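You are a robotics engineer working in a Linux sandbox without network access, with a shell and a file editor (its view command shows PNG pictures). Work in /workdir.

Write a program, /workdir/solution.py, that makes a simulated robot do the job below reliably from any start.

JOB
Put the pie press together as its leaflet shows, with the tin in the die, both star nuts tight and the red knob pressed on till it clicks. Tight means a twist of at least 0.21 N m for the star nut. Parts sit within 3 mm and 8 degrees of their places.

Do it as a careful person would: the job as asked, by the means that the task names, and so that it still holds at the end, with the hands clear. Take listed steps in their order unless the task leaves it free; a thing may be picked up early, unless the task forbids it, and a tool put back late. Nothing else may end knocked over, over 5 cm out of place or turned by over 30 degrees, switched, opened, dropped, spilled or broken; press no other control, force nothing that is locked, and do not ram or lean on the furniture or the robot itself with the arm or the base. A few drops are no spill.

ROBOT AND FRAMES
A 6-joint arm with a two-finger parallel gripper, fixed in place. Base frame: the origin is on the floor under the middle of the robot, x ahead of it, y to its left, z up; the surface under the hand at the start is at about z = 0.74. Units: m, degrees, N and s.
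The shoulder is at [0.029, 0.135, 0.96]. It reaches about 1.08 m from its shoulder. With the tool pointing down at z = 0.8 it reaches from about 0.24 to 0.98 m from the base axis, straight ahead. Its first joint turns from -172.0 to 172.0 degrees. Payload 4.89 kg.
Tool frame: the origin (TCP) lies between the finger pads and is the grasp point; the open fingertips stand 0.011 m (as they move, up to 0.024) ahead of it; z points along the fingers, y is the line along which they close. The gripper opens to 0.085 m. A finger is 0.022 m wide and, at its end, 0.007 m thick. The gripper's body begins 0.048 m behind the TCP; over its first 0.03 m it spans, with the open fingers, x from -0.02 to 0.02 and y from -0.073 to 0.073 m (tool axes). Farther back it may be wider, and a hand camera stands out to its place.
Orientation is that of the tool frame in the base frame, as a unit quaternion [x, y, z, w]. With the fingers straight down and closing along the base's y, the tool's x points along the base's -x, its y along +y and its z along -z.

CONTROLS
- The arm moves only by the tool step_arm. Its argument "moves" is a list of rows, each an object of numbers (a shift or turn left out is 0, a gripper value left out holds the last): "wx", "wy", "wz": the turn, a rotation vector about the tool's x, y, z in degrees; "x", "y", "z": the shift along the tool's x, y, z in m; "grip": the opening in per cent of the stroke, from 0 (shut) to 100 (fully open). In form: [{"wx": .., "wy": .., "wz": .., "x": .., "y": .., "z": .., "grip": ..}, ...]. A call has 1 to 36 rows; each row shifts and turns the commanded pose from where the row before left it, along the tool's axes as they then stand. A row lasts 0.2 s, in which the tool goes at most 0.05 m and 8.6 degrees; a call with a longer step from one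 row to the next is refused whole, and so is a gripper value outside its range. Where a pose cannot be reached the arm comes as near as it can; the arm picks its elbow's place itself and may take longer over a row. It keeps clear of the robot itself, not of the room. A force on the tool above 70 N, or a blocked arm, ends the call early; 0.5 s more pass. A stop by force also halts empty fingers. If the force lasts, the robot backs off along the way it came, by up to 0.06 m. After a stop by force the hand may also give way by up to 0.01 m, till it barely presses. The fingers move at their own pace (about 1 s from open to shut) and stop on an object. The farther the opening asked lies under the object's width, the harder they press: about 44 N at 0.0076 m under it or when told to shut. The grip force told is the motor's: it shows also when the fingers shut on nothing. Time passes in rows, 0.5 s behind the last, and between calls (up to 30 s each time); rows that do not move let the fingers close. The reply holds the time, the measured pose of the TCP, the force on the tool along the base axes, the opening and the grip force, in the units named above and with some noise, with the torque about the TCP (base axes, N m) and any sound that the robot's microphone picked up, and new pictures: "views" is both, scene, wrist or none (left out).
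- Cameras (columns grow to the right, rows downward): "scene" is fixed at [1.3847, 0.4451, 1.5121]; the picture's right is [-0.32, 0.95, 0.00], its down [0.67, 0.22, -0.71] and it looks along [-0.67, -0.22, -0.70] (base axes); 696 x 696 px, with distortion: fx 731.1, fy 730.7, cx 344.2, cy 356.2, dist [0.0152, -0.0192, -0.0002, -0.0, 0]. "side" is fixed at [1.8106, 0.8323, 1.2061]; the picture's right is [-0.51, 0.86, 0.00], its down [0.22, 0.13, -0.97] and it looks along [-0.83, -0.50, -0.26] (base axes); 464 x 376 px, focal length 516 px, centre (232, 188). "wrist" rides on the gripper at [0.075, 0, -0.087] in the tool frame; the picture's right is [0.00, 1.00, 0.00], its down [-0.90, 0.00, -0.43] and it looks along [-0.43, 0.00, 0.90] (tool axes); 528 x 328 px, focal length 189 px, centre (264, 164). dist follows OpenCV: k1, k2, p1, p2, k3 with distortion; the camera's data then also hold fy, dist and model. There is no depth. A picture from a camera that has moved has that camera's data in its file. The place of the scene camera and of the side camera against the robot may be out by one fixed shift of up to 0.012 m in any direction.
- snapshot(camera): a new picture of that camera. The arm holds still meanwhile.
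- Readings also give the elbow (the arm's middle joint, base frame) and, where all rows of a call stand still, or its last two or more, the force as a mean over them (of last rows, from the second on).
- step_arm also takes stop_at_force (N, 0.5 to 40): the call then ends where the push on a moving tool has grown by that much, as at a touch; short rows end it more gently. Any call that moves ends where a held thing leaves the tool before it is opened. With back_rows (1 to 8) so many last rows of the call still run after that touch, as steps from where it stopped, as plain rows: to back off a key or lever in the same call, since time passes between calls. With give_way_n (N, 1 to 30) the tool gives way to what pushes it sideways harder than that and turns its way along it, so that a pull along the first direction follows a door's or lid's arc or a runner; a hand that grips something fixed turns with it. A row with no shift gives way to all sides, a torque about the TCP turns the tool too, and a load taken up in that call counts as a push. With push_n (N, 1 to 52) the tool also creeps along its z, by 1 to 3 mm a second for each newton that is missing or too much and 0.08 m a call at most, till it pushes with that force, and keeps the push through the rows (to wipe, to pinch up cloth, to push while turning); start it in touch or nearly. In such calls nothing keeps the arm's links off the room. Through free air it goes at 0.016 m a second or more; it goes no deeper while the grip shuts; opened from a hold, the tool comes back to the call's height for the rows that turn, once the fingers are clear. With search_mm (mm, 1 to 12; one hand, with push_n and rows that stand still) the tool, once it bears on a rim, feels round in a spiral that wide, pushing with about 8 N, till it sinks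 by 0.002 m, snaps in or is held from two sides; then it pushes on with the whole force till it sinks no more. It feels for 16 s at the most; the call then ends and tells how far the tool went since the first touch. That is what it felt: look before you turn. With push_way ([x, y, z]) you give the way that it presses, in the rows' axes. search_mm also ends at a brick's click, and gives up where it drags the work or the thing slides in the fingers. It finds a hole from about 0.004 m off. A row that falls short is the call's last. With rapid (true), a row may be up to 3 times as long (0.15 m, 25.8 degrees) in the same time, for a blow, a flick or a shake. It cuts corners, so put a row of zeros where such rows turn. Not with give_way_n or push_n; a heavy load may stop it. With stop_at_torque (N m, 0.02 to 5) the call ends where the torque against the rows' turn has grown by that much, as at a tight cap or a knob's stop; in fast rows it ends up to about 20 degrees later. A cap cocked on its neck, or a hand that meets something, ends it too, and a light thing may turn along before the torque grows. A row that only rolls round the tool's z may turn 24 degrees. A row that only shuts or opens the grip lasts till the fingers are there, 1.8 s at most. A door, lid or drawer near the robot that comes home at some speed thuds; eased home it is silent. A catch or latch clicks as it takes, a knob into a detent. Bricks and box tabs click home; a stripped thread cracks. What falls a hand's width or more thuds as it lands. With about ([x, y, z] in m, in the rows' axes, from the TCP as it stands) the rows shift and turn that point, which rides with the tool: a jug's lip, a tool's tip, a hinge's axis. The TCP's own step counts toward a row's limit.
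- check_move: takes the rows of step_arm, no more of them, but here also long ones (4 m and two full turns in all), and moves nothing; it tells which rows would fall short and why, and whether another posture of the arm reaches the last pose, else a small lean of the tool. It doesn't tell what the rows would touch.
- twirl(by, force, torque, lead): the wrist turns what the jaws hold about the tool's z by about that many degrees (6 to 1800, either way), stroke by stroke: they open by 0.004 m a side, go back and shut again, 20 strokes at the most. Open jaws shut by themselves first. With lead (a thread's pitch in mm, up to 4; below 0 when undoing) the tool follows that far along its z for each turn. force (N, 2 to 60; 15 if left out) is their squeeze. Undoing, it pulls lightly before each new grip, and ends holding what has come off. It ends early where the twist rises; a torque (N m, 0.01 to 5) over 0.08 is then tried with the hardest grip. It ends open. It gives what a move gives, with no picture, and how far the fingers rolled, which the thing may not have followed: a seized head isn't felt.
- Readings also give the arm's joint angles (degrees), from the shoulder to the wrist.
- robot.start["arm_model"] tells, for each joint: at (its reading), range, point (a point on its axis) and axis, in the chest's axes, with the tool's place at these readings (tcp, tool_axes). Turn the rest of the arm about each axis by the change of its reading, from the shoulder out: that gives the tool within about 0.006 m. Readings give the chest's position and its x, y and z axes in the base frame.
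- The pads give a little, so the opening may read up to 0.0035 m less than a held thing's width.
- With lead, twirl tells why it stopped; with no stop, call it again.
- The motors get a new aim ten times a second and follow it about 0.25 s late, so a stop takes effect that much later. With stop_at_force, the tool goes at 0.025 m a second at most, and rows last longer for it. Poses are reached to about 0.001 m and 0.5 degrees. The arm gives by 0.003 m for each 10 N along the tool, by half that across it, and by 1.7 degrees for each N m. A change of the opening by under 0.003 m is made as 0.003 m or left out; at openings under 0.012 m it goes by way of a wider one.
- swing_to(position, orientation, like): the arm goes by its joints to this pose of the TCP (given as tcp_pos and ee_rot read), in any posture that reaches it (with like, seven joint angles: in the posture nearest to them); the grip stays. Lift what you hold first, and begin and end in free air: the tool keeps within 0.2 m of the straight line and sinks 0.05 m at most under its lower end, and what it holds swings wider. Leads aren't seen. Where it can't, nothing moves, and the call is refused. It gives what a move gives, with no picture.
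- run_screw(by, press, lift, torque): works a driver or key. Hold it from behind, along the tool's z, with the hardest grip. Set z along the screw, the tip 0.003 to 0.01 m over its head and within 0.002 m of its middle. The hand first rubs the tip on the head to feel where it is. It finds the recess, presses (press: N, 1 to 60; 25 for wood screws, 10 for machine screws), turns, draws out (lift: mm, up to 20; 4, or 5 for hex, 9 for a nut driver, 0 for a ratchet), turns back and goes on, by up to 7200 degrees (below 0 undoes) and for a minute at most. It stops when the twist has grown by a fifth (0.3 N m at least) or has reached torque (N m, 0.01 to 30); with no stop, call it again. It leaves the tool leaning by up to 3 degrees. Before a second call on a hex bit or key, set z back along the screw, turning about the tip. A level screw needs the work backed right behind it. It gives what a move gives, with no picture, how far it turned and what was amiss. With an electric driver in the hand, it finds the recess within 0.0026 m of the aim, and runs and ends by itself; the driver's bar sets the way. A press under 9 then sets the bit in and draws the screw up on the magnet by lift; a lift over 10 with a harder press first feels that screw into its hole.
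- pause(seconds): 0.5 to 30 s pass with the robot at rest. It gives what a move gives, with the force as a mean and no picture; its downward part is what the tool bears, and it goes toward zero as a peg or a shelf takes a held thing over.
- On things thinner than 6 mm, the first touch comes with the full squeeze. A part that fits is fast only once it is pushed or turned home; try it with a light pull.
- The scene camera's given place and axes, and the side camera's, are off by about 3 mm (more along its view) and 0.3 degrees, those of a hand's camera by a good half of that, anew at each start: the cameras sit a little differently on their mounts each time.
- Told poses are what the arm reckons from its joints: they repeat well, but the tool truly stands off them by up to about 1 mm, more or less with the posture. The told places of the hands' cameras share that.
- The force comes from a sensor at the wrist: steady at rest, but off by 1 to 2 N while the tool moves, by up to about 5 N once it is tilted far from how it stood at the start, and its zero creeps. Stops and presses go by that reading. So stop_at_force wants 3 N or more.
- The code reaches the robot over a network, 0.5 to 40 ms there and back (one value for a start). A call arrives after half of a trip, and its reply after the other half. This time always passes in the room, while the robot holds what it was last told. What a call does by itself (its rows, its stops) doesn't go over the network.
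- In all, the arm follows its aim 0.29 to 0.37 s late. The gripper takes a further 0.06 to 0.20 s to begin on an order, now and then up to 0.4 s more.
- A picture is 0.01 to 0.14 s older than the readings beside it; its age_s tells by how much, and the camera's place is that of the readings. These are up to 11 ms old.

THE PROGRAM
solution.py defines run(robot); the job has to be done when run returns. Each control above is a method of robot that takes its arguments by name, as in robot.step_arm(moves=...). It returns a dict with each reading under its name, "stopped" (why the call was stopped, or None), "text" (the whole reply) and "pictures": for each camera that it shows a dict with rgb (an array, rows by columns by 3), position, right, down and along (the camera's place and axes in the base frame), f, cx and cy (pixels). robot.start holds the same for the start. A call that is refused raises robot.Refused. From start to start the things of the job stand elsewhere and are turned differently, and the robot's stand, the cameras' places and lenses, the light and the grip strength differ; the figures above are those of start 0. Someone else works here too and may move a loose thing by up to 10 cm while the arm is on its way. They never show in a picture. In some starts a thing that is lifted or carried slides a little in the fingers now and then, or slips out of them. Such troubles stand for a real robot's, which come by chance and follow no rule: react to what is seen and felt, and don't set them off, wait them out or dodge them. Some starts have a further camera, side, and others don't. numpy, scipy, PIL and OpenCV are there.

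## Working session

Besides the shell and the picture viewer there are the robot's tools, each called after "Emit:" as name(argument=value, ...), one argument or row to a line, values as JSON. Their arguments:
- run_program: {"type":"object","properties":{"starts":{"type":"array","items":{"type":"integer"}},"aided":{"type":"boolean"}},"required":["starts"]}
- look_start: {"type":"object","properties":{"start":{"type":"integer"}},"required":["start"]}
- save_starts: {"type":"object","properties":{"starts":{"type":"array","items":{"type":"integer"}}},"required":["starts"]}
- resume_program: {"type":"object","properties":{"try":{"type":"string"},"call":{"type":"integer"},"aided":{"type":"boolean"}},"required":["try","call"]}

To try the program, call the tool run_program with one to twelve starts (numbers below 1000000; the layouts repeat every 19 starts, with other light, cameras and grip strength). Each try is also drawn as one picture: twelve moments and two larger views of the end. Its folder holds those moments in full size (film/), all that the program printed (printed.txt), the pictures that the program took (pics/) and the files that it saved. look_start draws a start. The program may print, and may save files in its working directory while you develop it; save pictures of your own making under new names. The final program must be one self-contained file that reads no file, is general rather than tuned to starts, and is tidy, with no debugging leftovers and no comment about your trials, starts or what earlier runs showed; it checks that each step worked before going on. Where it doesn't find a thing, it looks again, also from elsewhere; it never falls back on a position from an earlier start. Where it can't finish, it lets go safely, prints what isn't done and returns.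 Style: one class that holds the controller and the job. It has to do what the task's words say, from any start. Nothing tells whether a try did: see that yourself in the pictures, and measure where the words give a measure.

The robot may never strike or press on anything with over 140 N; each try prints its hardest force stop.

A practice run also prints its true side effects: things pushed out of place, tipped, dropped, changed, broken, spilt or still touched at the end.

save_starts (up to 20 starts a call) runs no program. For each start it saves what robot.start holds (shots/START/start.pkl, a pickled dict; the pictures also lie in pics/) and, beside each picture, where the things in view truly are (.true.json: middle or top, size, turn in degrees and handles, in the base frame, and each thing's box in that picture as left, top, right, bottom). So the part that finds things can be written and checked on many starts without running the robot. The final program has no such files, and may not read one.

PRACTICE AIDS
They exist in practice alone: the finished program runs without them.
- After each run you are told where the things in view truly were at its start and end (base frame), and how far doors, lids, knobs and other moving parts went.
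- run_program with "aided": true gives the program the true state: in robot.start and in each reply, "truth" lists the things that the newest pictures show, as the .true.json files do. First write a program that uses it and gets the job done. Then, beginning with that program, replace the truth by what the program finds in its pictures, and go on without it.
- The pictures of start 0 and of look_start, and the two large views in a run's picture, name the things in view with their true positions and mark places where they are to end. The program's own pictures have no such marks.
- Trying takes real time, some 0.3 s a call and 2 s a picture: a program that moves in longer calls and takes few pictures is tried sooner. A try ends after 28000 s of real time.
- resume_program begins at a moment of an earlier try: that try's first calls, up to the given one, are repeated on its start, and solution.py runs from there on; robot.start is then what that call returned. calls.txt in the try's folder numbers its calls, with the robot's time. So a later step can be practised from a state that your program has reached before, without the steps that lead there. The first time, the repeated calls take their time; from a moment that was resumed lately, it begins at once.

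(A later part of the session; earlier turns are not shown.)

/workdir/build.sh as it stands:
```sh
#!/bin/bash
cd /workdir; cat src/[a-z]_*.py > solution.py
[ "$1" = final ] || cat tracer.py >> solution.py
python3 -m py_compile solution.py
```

```bash
cd /workdir && cat tracer.py dev.py t24.py t28.py sumlog.sh; ls runs/018_start7; tail -30 runs/018_start7/log.txt | cut -c1-220
```

```text
# ---- development tracer
import pickle, time, traceback
_LOG = open('log.txt', 'w'); _DEPTH = [0]; _VIEWS = []; _TRUTH = {}
_NAMES={'pie press base':'base','bottom die':'die','party pie tin':'tin','crimping plate':'plate','top punch':'punch','crosshead':'crosshead','guide bush':'bush','stop collar':'collar','spacer sleeve':'sleeve','star nut':'nut','palm knob':'knob'}
def _s(v):
    if isinstance(v, np.ndarray):
        if v.shape == (4, 4):
            if v[2, 2] < -0.3: return '<%.1f %.1f %.1f h%.1f l%.1f>' % (*(v[:3, 3] * 1000), heading(v), 180 - tilt_of(v))
            return '<%.1f %.1f %.1f y%.1f t%.1f>' % (*(v[:3, 3] * 1000), yaw_of(v), tilt_of(v))
        return str([float('%.4g' % x) for x in np.round(v.ravel(), 5)]) if v.size < 12 else '[..]'
    if isinstance(v, (float, np.floating)): return '%.4g' % v
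    if isinstance(v, Record): return getattr(v, 'kind', 'V%d' % v.n if hasattr(v, 'n') else 'rec')
    if isinstance(v, (list, tuple)): return '(' + ' '.join(map(_s, v)) + ')' if len(v) < 7 else '(%d)' % len(v)
    if isinstance(v, dict): return '{}'
    return str(v)[:40]
def _w(t): _LOG.write(' ' * _DEPTH[0] + t + '\n'); _LOG.flush()
class _Robot:
    def __init__(s, r): s.r = r; s.start = r.start; s.Refused = r.Refused; s.n = 0; s.truth = r.start.get('truth')
    def __getattr__(s, name):
        def call(**k):
            o = getattr(s.r, name)(**k); s.n += 1
            if o.get('truth'): s.truth = o['truth']
            if 'tcp_pos' in o and not k.get('views'):
                T = pose(o['tcp_pos'], Rotation.from_quat(o['ee_rot']).as_rotvec(degrees=True))
                std = ('clock', 'tcp_pos', 'ee_rot', 'ft_force', 'moment', 'grip_', 'joint angles', 'elbow', 'chest', 'mean force', 'truth', 'joints allow', 'stops so far', 'hardest press')
                extra = ' | '.join(l for l in o['text'].split('\n') if l and not l.startswith(std))
                extra = extra.replace('the force on the tool changed by as much as was asked', 'FORCE').replace("; the commanded pose now lies on the row's line", '')
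                _w('#%d t%.0f %s%s %s F%s M%s w%.1f g%.0f %s' % (s.n, o['clock'], name[:2], ','.join(('%d' % len(b) if a == 'moves' else a[-5:] + '=' + _s(b)) for a, b in k.items() if a != 'seconds'), _s(T), '(%.1f %.1f %.1f)' % tuple(o.get('mean force', o['ft_force'])), '(%.2f %.2f %.2f)' % tuple(o['moment']), o['grip_width'] * 1000, o['grip_force'], extra[:400]))
            return o
        return call
def _trace(name, f):
    def g(self, *a, **k):
        loud = name not in _QUIET
        if loud: _w('%s %s' % (name, ' '.join(map(_s, a))))
        _DEPTH[0] += loud
        try: r = f(self, *a, **k)
        finally: _DEPTH[0] -= loud
        if name == 'look':
            r.n = len(_VIEWS); p = self.reading['pictures']['wrist']
            _VIEWS.append(dict(jpg=cv2.imencode('.png', p['rgb'])[1], pic={a: b for a, b in p.items() if a != 'rgb'}, tool=r.tool, mount=self.mount, width=self.width, base=self.base, call=self.robot.n, truth=self.reading.get('truth'),
                               held=self.held and (self.held.kind, self.held.hold.copy()), things=self.standing_things()))
            near = [(_NAMES[t['name']], t['centre'], t.get('foot_top_z', [0])[0], t.get('yaw'), t.get('tilt')) for t in self.reading.get('truth') or [] if t['name'] in _NAMES and self.held and _NAMES[t['name']] == self.held.kind and np.hypot(*(np.array(t['centre'][:2]) - r.tool[:2, 3])) < .04]
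            _w('V%d #%d %s %s' % (r.n, self.robot.n, _s(r.tool), (_s(r.tool @ self.held.hold) + str(near)) if self.held else ''))
        elif loud and r is not None and name not in ('travel', 'examine', 'find_press'): _w('= %s' % _s(r))
        return r
    return g
_QUIET = {'overstep', 'is_open', 'descent', 'clamp', 'is_known', 'likely_spots', 'free_spots', 'plan_setting_down', 'look_round', 'feel_in', 'ease_down', 'assemble', 'shows_in_place', 'measure_press', 'take_nut', 'holds', 'still_held', 'roll', 'let_go', 'push', 'follow_slide', 'confirm', 'in_hand', 'refit_base', 'look_over', '__init__', 'read', 'follow', 'glide', 'lower', 'missing', 'move', 'rise', 'grip', 'feel', 'look', 'standing_things', 'obstacles', 'cost', 'plan_release', 'covers', 'press_covers', 'run'}
for _n, _f in list(vars(PiePress).items()):
    if callable(_f) and not isinstance(_f, staticmethod): setattr(PiePress, _n, _trace(_n, _f))
def _show(name):
    f = globals()[name]
    def g(*a, **k):
        inner = _SH[0]; _SH[0] = True
        try: r = f(*a, **k)
        finally: _SH[0] = inner
        if not inner and not (name == 'candidates' and (not r or r[0][0] < .3)) and not (name == 'identify' and r[0] < .35): _w('%s %s -> %s' % (name, a[0] if isinstance(a[0], str) else '', _s(r[:3] if name == 'candidates' else r)))
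        return r
    globals()[name] = g
_SH = [False]
for _n in ('candidates', 'refine', 'find_leaflet', 'fit', 'identify'): _show(_n)
def run(robot):
    job = PiePress(_Robot(robot)); t = time.time()
    try: job.run(); _w('DONE fitted %d tight %s clicked %s' % (len(job.fitted), job.tight, job.clicked))
    except Exception: _w(traceback.format_exc()); print(traceback.format_exc()[-600:])
    _w('END real %.0f s' % (time.time() - t))
    pickle.dump(_VIEWS, open('views.pkl', 'wb'))
import glob,pickle
from tools import grid
exec(''.join(open(f).read() for f in sorted(glob.glob('/workdir/src/[a-g]_*.py'))))
NAMES={'pie press base':'base','bottom die':'die','party pie tin':'tin','crimping plate':'plate','top punch':'punch','crosshead':'crosshead','guide bush':'bush','stop collar':'collar','spacer sleeve':'sleeve','star nut':'nut','palm knob':'knob','pie press leaflet':'leaflet'}
def load(path):
    L=pickle.load(open(path,'rb')); V=[];T={}
    W=[l for l in L if 'pic' in l and l['pic']['rgb'].shape[0]==328]
    b=np.mean([(make_view(l['pic']).camera@inverse(CAMERA_MOUNT))[:3,3]-l['p'] for l in W],0)
    for l in L:
        for t in (l.get('truth') or l.get('start',{}).get('truth') or []):
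            if t['name'] in NAMES and l['tag'] in('start','high','low','end'): T[(NAMES[t['name']],tuple(t['centre']))]=standing(*t['centre'][:2],t['foot_top_z'][0],t['yaw'])
    for l in W:
        v=make_view(l['pic'],None,l.get('w',STROKE)); v.tool=shifted(v.camera@inverse(CAMERA_MOUNT),-b); v.camera=v.tool@CAMERA_MOUNT; v.tag=l['tag']; v.raw=l['pic']['rgb']; V.append(v)
    return L,V,[(k[0],p) for k,p in T.items()],b
def draw(view,items,centre=None,half=60,scale=4,gamma=.7,covers=()):
    im=(255*(np.clip(view.rgb if not hasattr(view,'raw') else view.raw,0,255)[:,:,::-1]/255.)**gamma).astype(np.uint8)
    if centre is None: o=np.zeros(2); size=(im.shape[1]*scale,im.shape[0]*scale)
    else: o=project(view,apply(inverse(view.camera),centre))-half; size=(2*half*scale,)*2
    im=cv2.warpAffine(im,np.array([[scale,0,-o[0]*scale],[0,scale,-o[1]*scale]]),size,flags=cv2.INTER_CUBIC)
    for m,p in items:
        pts,px,n=outline_in(view,m,inverse(view.camera)@p,covers)
        for q in (px-o)*scale: cv2.circle(im,(int(q[0]*16),int(q[1]*16)),12,(255,0,255),-1,cv2.LINE_AA,4)
    return im
def calib(V,B,model=None):
    def place(x,v): return inverse(v.tool@CAMERA_MOUNT@pose(x[4:7],x[7:10]))@B@standing(*x[:4])
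    x,s,n=fit(model or SHAPES['base'],V,place,[.005,.005,.002,2]+[.002]*3+[.25]*3,(5,3,2,1.5,1.5))
    for v in V: v.camera=v.tool@CAMERA_MOUNT@pose(x[4:7],x[7:10])
    return x,s,n,B@standing(*x[:4])
def views_of(run):
    out=[]
    for d in pickle.load(open(f'/workdir/runs/{run}/views.pkl','rb')):
        p=dict(d['pic']); p['rgb']=cv2.imdecode(d['jpg'],1)
        v=make_view(p,d['tool'],d['width']); v.camera=d['tool']@d['mount']; v.raw=p['rgb']; v.d=d; out.append(v)
    return out
from dev import *
import sys
def show(run,idx,name,scale=2):
    V=views_of(run); ims=[]
    for i in idx:
        v=V[i]; items=[(SHAPES[k],f) for k,f in v.d['things']]
        if v.d['held']: items.append((SHAPES[v.d['held'][0]],v.tool@v.d['held'][1]))
        ims.append(draw(v,items,scale=scale))
    cv2.imwrite(name,np.vstack(ims)); return V
if __name__=='__main__':
    show(sys.argv[1],[int(a) for a in sys.argv[2:]],'v/a.png')
from dev import *
import re,sys,time
def cases(run):
    L=open(f'runs/{run}/log.txt').read().split('\n'); V=views_of(run)
    for i,l in enumerate(L):
        m=re.match(r' *examine (\w+) (\[.*\]) (\S+) (\S+)',l)
        if m:
            idx=[int(x.group(1)) for x in (re.match(r' *V(\d+) ',k) for k in L[i:i+16]) if x][:3]
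            yield m.group(1),np.array(eval(m.group(2))),float(m.group(3)),[V[k] for k in idx]
if __name__=='__main__':
  out=[]
  for run in sys.argv[1:]:
    for kind,spot,radius,views in cases(run):
        things=views[-1].d['things']; covers=[(SHAPES[k],f) for k,f in things if apart(f,views[-1].tool)<.2]
        T=[t for v in views for t in v.d['truth'] or [] if NAMES.get(t['name'])==kind]
        base=views[0].d['base']; res=[]; t0=time.time()
        for level in base[2,3]+np.array(LEDGES):
            for tilt in LIES[kind]:
                for merit,guess in candidates(kind,views,spot,radius,level,tilt,2,covers=covers):
                    if merit<.1: continue
                    s,f=identify(kind,views,guess,covers)
                    c=middle(kind,f)+UP*.0034
                    if any(np.linalg.norm(middle(kind,f)-middle(*t))<.012 for t in things[1:]): continue
                    ok=any(np.linalg.norm(c-t['centre'])<(.012 if kind=='punch' else .005) and min(abs(tilt_of(f)-t['tilt']),abs(180-tilt_of(f)-t['tilt']) if kind in('plate','crosshead','sleeve','collar') else 99)<7 for t in T)
                    res.append((s,ok,merit,round((level-base[2,3])*1000),round(tilt_of(f))))
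            if any(r[0]>.62 for r in res): break
        g=max([r for r in res if r[1]],default=None); b=max([r for r in res if not r[1]],default=None)
        f=lambda r: '-' if r is None else '%.2f m%.2f L%d t%d'%(r[0],*r[2:])
        near=any(np.linalg.norm(spot[:2]-t['centre'][:2])<radius+.01 for t in T)
        print(run[4:],views[0].d['call'],kind,'near' if near else 'none','good',f(g),'| bad',f(b),'%.0fs'%(time.time()-t0),flush=True)
#!/bin/bash
# sumlog.sh RUN: one line per start with the unusual events
for d in runs/$1_start*; do echo "$(basename $d): $(grep -E '^(DONE|END)' $d/log.txt | tr '\n' ' ') | $(grep -oE '^ *(search \w+|turn_part \w+|check_press|set_down|INJECT DROP \w+)|left the tool|leant on|blocked|ush_n=8|Traceback' $d/log.txt | sed 's/^ *//' | uniq -c | awk '{c=$1; $1=""; printf "%s%s,", $0, (c>1?" x" c:"")}') | nuts $(grep -A400 tighten_nuts $d/log.txt | grep -E '^ = \([0-9.e-]+ (True|False)\)' | tr -d '=()\n' | sed 's/True/T/g; s/False/F/g')"; done
calls.txt
film
film.png
log.txt
pics
printed.txt
solution.py
views.pkl
  V37 #80 <548.5 -631.4 862.7 h-62.2 l10.0> 
  travel <548.3 -631.0 862.5 h58.1 l10.0> 0.085
   #81 t244 st18 <548.7 -631.2 862.1 h58.0 l9.8> F(0.9 -0.4 0.2) M(0.07 0.13 0.03) w84.8 g0 
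  V38 #82 <548.8 -631.3 862.2 h57.8 l9.7> 
  examine die [0.4777, -0.6171, 0.7402] 0.06
  travel <477.7 -617.1 842.5 h173.7 l10.0> 0.085
   #83 t255 st36 <477.7 -617.3 882.5 h173.8 l10.0> F(0.8 -0.8 1.1) M(0.12 0.09 -0.02) w84.8 g0 
   #84 t256 st2 <477.7 -617.5 842.3 h173.9 l10.0> F(0.4 -0.6 2.7) M(0.08 -0.01 -0.01) w84.8 g0 
  V39 #85 <477.6 -617.5 842.3 h173.7 l9.9> 
  travel <477.7 -617.1 882.5 h-66.3 l10.0> 0.085
   #86 t262 st20 <478.4 -616.8 882.7 h-66.2 l9.8> F(0.2 0.5 -0.4) M(-0.09 0.01 0.02) w84.8 g0 
  V40 #87 <478.3 -616.8 882.5 h-66.4 l9.9> 
  travel <477.7 -617.1 882.5 h53.7 l10.0> 0.085
   #88 t267 st18 <477.7 -616.7 882.0 h53.8 l10.1> F(0.5 -0.4 0.4) M(0.07 0.10 0.05) w84.8 g0 
  V41 #89 <477.8 -616.7 882.2 h53.6 l10.0> 
  identify die -> (0.3823 <481.4 -616.7 770.3 h-0.1 l5.6>)
  examine die [0.4071, -0.6032, 0.7402] 0.06
  travel <407.1 -603.2 862.5 h168.8 l10.0> 0.085
   #90 t277 st36 <407.4 -603.6 862.1 h169.1 l9.9> F(0.2 -0.8 1.3) M(0.10 0.02 -0.03) w84.8 g0 
  V42 #91 <407.4 -603.5 862.0 h168.9 l9.8> 
  travel <407.1 -603.2 862.5 h-71.2 l10.0> 0.085
   #92 t283 st18 <407.2 -603.1 861.9 h-71.4 l10.0> F(0.1 0.4 -0.3) M(-0.06 0.00 0.00) w84.8 g0 
  V43 #93 <407.2 -603.2 861.9 h-71.5 l10.1> 
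  travel <407.1 -603.2 862.5 h48.8 l10.0> 0.085
   #94 t288 st18 <407.8 -603.5 862.5 h48.9 l10.0> F(0.4 -0.2 -1.1) M(0.07 0.04 0.04) w84.8 g0 
  V44 #95 <407.7 -603.5 862.4 h48.6 l10.1> 
withdraw 
 #96 t296 st19 <407.4 -603.0 1049.7 h48.7 l10.0> F(0.0 -0.4 -0.7) M(0.12 0.00 0.02) w84.8 g0 
DONE fitted 0 tight False clicked False
END real 309 s
```

```bash
cd /workdir && grep -vE '^ *#|travel' runs/018_start7/log.txt | sed -n 1,200p | cut -c1-170 | awk '/fit_part/{f=1} f' | head -70; python3 t24.py 018_start7 18 19 20
```

```text
fit_part die 0
 plan_grasp die <0.0 0.0 19.0 y0.0 t0.0>
 = <3.6 -0.0 39.2 h-59.6 l10.0>
 pick die <3.6 -0.0 39.2 h-59.6 l10.0> 0.06
  V9 #20 <614.4 -754.7 839.2 h-59.9 l10.3> 
  refine die -> (<612.6 -757.6 740.2 y-0.0 t0.0> 0.1526 250)
 = False
 search die
  V10 #23 <585.0 -714.4 941.0 h-62.0 l0.3> 
  candidates die -> ((0.6785 <660.0 -788.3 740.2 y0.0 t0.0>) (0.4229 <650.1 -657.0 740.2 y0.0 t0.0>) (0.1401 <582.6 -949.7 740.2 y0.0 t0.0>))
  candidates die -> ((0.4904 <650.3 -777.6 769.9 y-52.8 t90.0>) (0.3215 <628.3 -649.0 769.9 y-47.1 t90.0>) (0.2479 <708.2 -879.6 769.9 y2.9 t90.0>))
  candidates die -> ((0.5268 <663.3 -794.0 776.2 h-0.0 l0.0>) (0.3648 <650.5 -656.6 776.2 h-0.0 l0.0>) (0.2115 <746.4 -892.3 776.2 h0.0 l0.0>))
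  examine die [0.6601, -0.7883, 0.7582] 0.04
  V11 #25 <593.3 -700.9 842.6 h179.4 l9.9> 
  V12 #27 <635.9 -756.7 842.4 h-60.8 l9.9> 
  V13 #29 <599.3 -708.4 842.7 h59.4 l9.9> 
  candidates die -> ((0.666 <659.8 -788.4 740.2 y0.0 t0.0>))
  identify die -> (0.7964 <659.8 -788.4 740.2 y-0.0 t0.0>)
  candidates die -> ((0.3254 <660.8 -795.0 776.2 h0.0 l0.0>))
  identify die -> (0.4984 <659.9 -795.3 782.3 h0.0 l14.9>)
 = die
 plan_grasp die <0.0 0.0 19.0 y0.0 t0.0>
 = <13.5 0.0 34.6 h-23.9 l40.0>
 pick die <13.5 0.0 34.6 h-23.9 l40.0> 0.06
  V14 #31 <649.1 -782.2 835.3 h-30.2 l39.9> 
  refine die -> (<660.4 -788.7 740.2 y-0.0 t0.0> 0.6472 230)
  V15 #34 <650.3 -782.7 774.7 h-30.2 l39.9> 
  refine die -> (<664.6 -789.1 740.2 y-0.0 t0.0> 0.52 224)
  V16 #36 <650.2 -782.7 774.7 h-30.2 l39.9> 
  refine die -> (<663.3 -790.0 740.2 y-0.0 t0.0> 0.5268 206)
 = True
 insert <0.0 0.0 19.0 y0.0 t0.0>
  V17 #39 <633.8 -764.9 965.7 h-37.1 l40.1> 
 = <0.0 0.0 19.0 y120.0 t0.0>
 search die
  V18 #41 <591.1 -708.4 940.1 h-61.5 l0.2> 
  candidates die -> ((0.4233 <649.7 -659.5 740.2 y-0.0 t0.0>) (0.1637 <592.9 -947.6 740.2 y-0.0 t0.0>) (0.1614 <717.2 -492.3 740.2 y0.0 t0.0>))
  candidates die -> ((0.4186 <631.4 -642.3 769.9 y-62.6 t90.0>) (0.329 <711.8 -513.2 769.9 y89.3 t90.0>) (0.2425 <741.1 -850.1 769.9 y-148.8 t90.0>))
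  candidates die -> ((0.3968 <649.4 -655.6 776.2 h-0.0 l0.0>) (0.2425 <718.3 -486.8 776.2 h-0.0 l0.0>) (0.1853 <585.2 -974.2 776.2 h-0.0 l0.0>))
  V19 #43 <591.3 -709.0 940.4 h58.5 l0.2> 
  candidates die -> ((0.3358 <649.4 -663.3 740.2 y-0.0 t0.0>) (0.19 <613.0 -474.4 740.2 y0.0 t0.0>) (0.1637 <592.9 -947.6 740.2 y-0.0 t0.0>))
  candidates die -> ((0.3614 <631.8 -660.4 769.9 y-8.0 t90.0>) (0.3548 <707.8 -517.3 769.9 y92.9 t90.0>) (0.2191 <609.0 -502.2 769.9 y81.2 t90.0>))
  candidates die -> ((0.3197 <648.3 -660.4 776.2 h-0.0 l0.0>) (0.1853 <585.2 -974.2 776.2 h-0.0 l0.0>) (0.1553 <616.4 -463.2 776.2 h0.0 l0.0>))
  V20 #45 <591.5 -708.9 939.9 h178.5 l0.2> 
  candidates die -> ((0.352 <649.9 -663.3 740.2 y0.0 t0.0>) (0.1614 <716.8 -489.1 740.2 y-0.0 t0.0>) (0.1614 <602.1 -1027.3 740.2 y0.0 t0.0>))
  candidates die -> ((0.3329 <650.8 -660.0 776.2 h-0.0 l0.0>) (0.211 <603.9 -1033.9 776.2 h-0.0 l0.0>) (0.1893 <719.9 -480.1 776.2 h-0.0 l0.0>))
  examine die [0.4777, -0.6171, 0.7402] 0.12
  V21 #47 <477.0 -616.9 920.3 h173.5 l10.0> 
  V22 #49 <477.3 -616.9 919.9 h-66.4 l10.2> 
  V23 #51 <477.6 -617.1 919.8 h53.6 l9.7> 
  identify die -> (0.4517 <482.1 -626.1 729.6 y1.3 t19.3>)
  identify die -> (0.3921 <479.8 -618.4 774.4 h0.5 l13.1>)
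  candidates die -> ((0.4019 <579.8 -655.4 891.9 y-90.7 t90.0>) (0.1092 <540.1 -497.3 891.9 y-123.9 t90.0>))
  V24 #53 <329.8 -818.2 939.9 h-80.6 l0.1> 
  candidates die -> ((0.352 <649.9 -663.3 740.2 y0.0 t0.0>) (0.1614 <716.8 -489.1 740.2 y-0.0 t0.0>) (0.1543 <613.5 -471.9 740.2 y-0.0 t0.0>))
  candidates die -> ((0.3329 <650.8 -660.0 776.2 h-0.0 l0.0>) (0.1893 <719.9 -480.1 776.2 h-0.0 l0.0>) (0.1608 <893.7 -1043.1 776.2 h-0.0 l0.0>))
  V25 #55 <567.8 -828.7 940.3 h-66.4 l20.0> 
  candidates die -> ((0.352 <649.9 -663.3 740.2 y0.0 t0.0>) (0.1614 <716.8 -489.1 740.2 y-0.0 t0.0>) (0.1543 <613.5 -471.9 740.2 y-0.0 t0.0>))
  candidates die -> ((0.3067 <296.3 -208.9 769.9 y33.0 t90.0>) (0.2972 <635.3 -677.6 769.9 y65.0 t90.0>) (0.2307 <609.3 -491.2 769.9 y71.3 t90.0>))
  candidates die -> ((0.3329 <650.8 -660.0 776.2 h-0.0 l0.0>) (0.241 <254.1 -784.9 776.2 h-0.0 l0.0>) (0.1893 <719.9 -480.1 776.2 h-0.0 l0.0>))
  V26 #57 <697.8 -617.6 940.0 h-52.6 l0.2> 
  candidates die -> ((0.351 <652.9 -654.3 740.2 y0.0 t0.0>) (0.158 <716.2 -489.2 740.2 y-0.0 t0.0>) (0.1543 <613.5 -471.9 740.2 y-0.0 t0.0>))
  candidates die -> ((0.3067 <296.3 -208.9 769.9 y33.0 t90.0>) (0.2597 <633.1 -661.5 769.9 y-2.1 t90.0>) (0.2307 <609.3 -491.2 769.9 y71.3 t90.0>))
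  candidates die -> ((0.3211 <651.2 -659.1 776.2 h-0.0 l0.0>) (0.241 <254.1 -784.9 776.2 h-0.0 l0.0>) (0.1633 <718.5 -484.8 776.2 h-0.0 l0.0>))
  V27 #59 <625.8 -415.8 939.8 h-47.6 l0.0> 
  candidates die -> ((0.351 <652.9 -654.3 740.2 y0.0 t0.0>) (0.2463 <257.9 -785.2 740.2 y-0.0 t0.0>) (0.1542 <717.3 -483.5 740.2 y0.0 t0.0>))
  candidates die -> ((0.3738 <274.0 -790.9 769.9 y179.5 t90.0>) (0.3067 <296.3 -208.9 769.9 y33.0 t90.0>) (0.2597 <633.1 -661.5 769.9 y-2.1 t90.0>))
  candidates die -> ((0.3211 <651.2 -659.1 776.2 h-0.0 l0.0>) (0.241 <254.1 -784.9 776.2 h-0.0 l0.0>) (0.184 <718.3 -484.9 776.2 h-0.0 l0.0>))
  examine die [0.256, -0.7907, 0.7699] 0.04
  V28 #61 <255.5 -791.4 843.0 h154.2 l9.9> 
```

View /workdir/v/a.png

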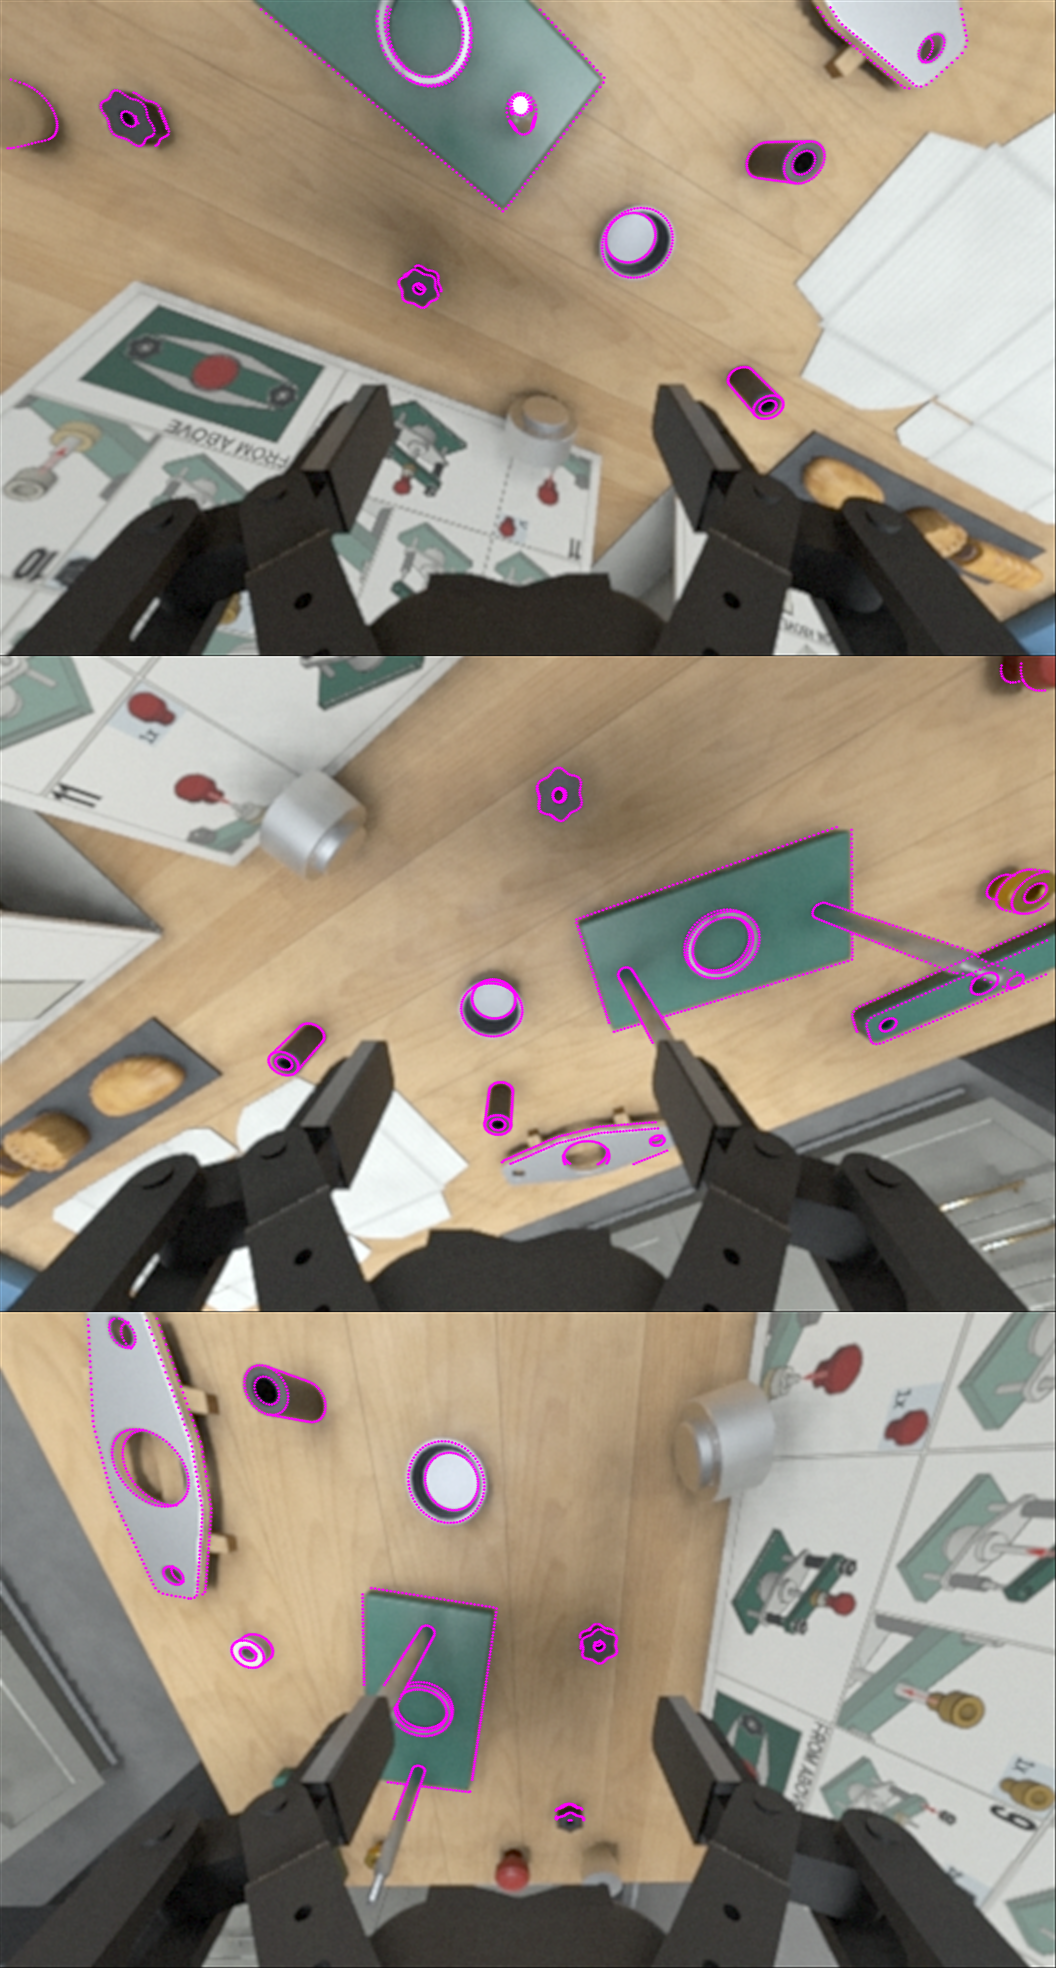

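```bash
cd /workdir && ./build.sh
```

```text
(no output)
```

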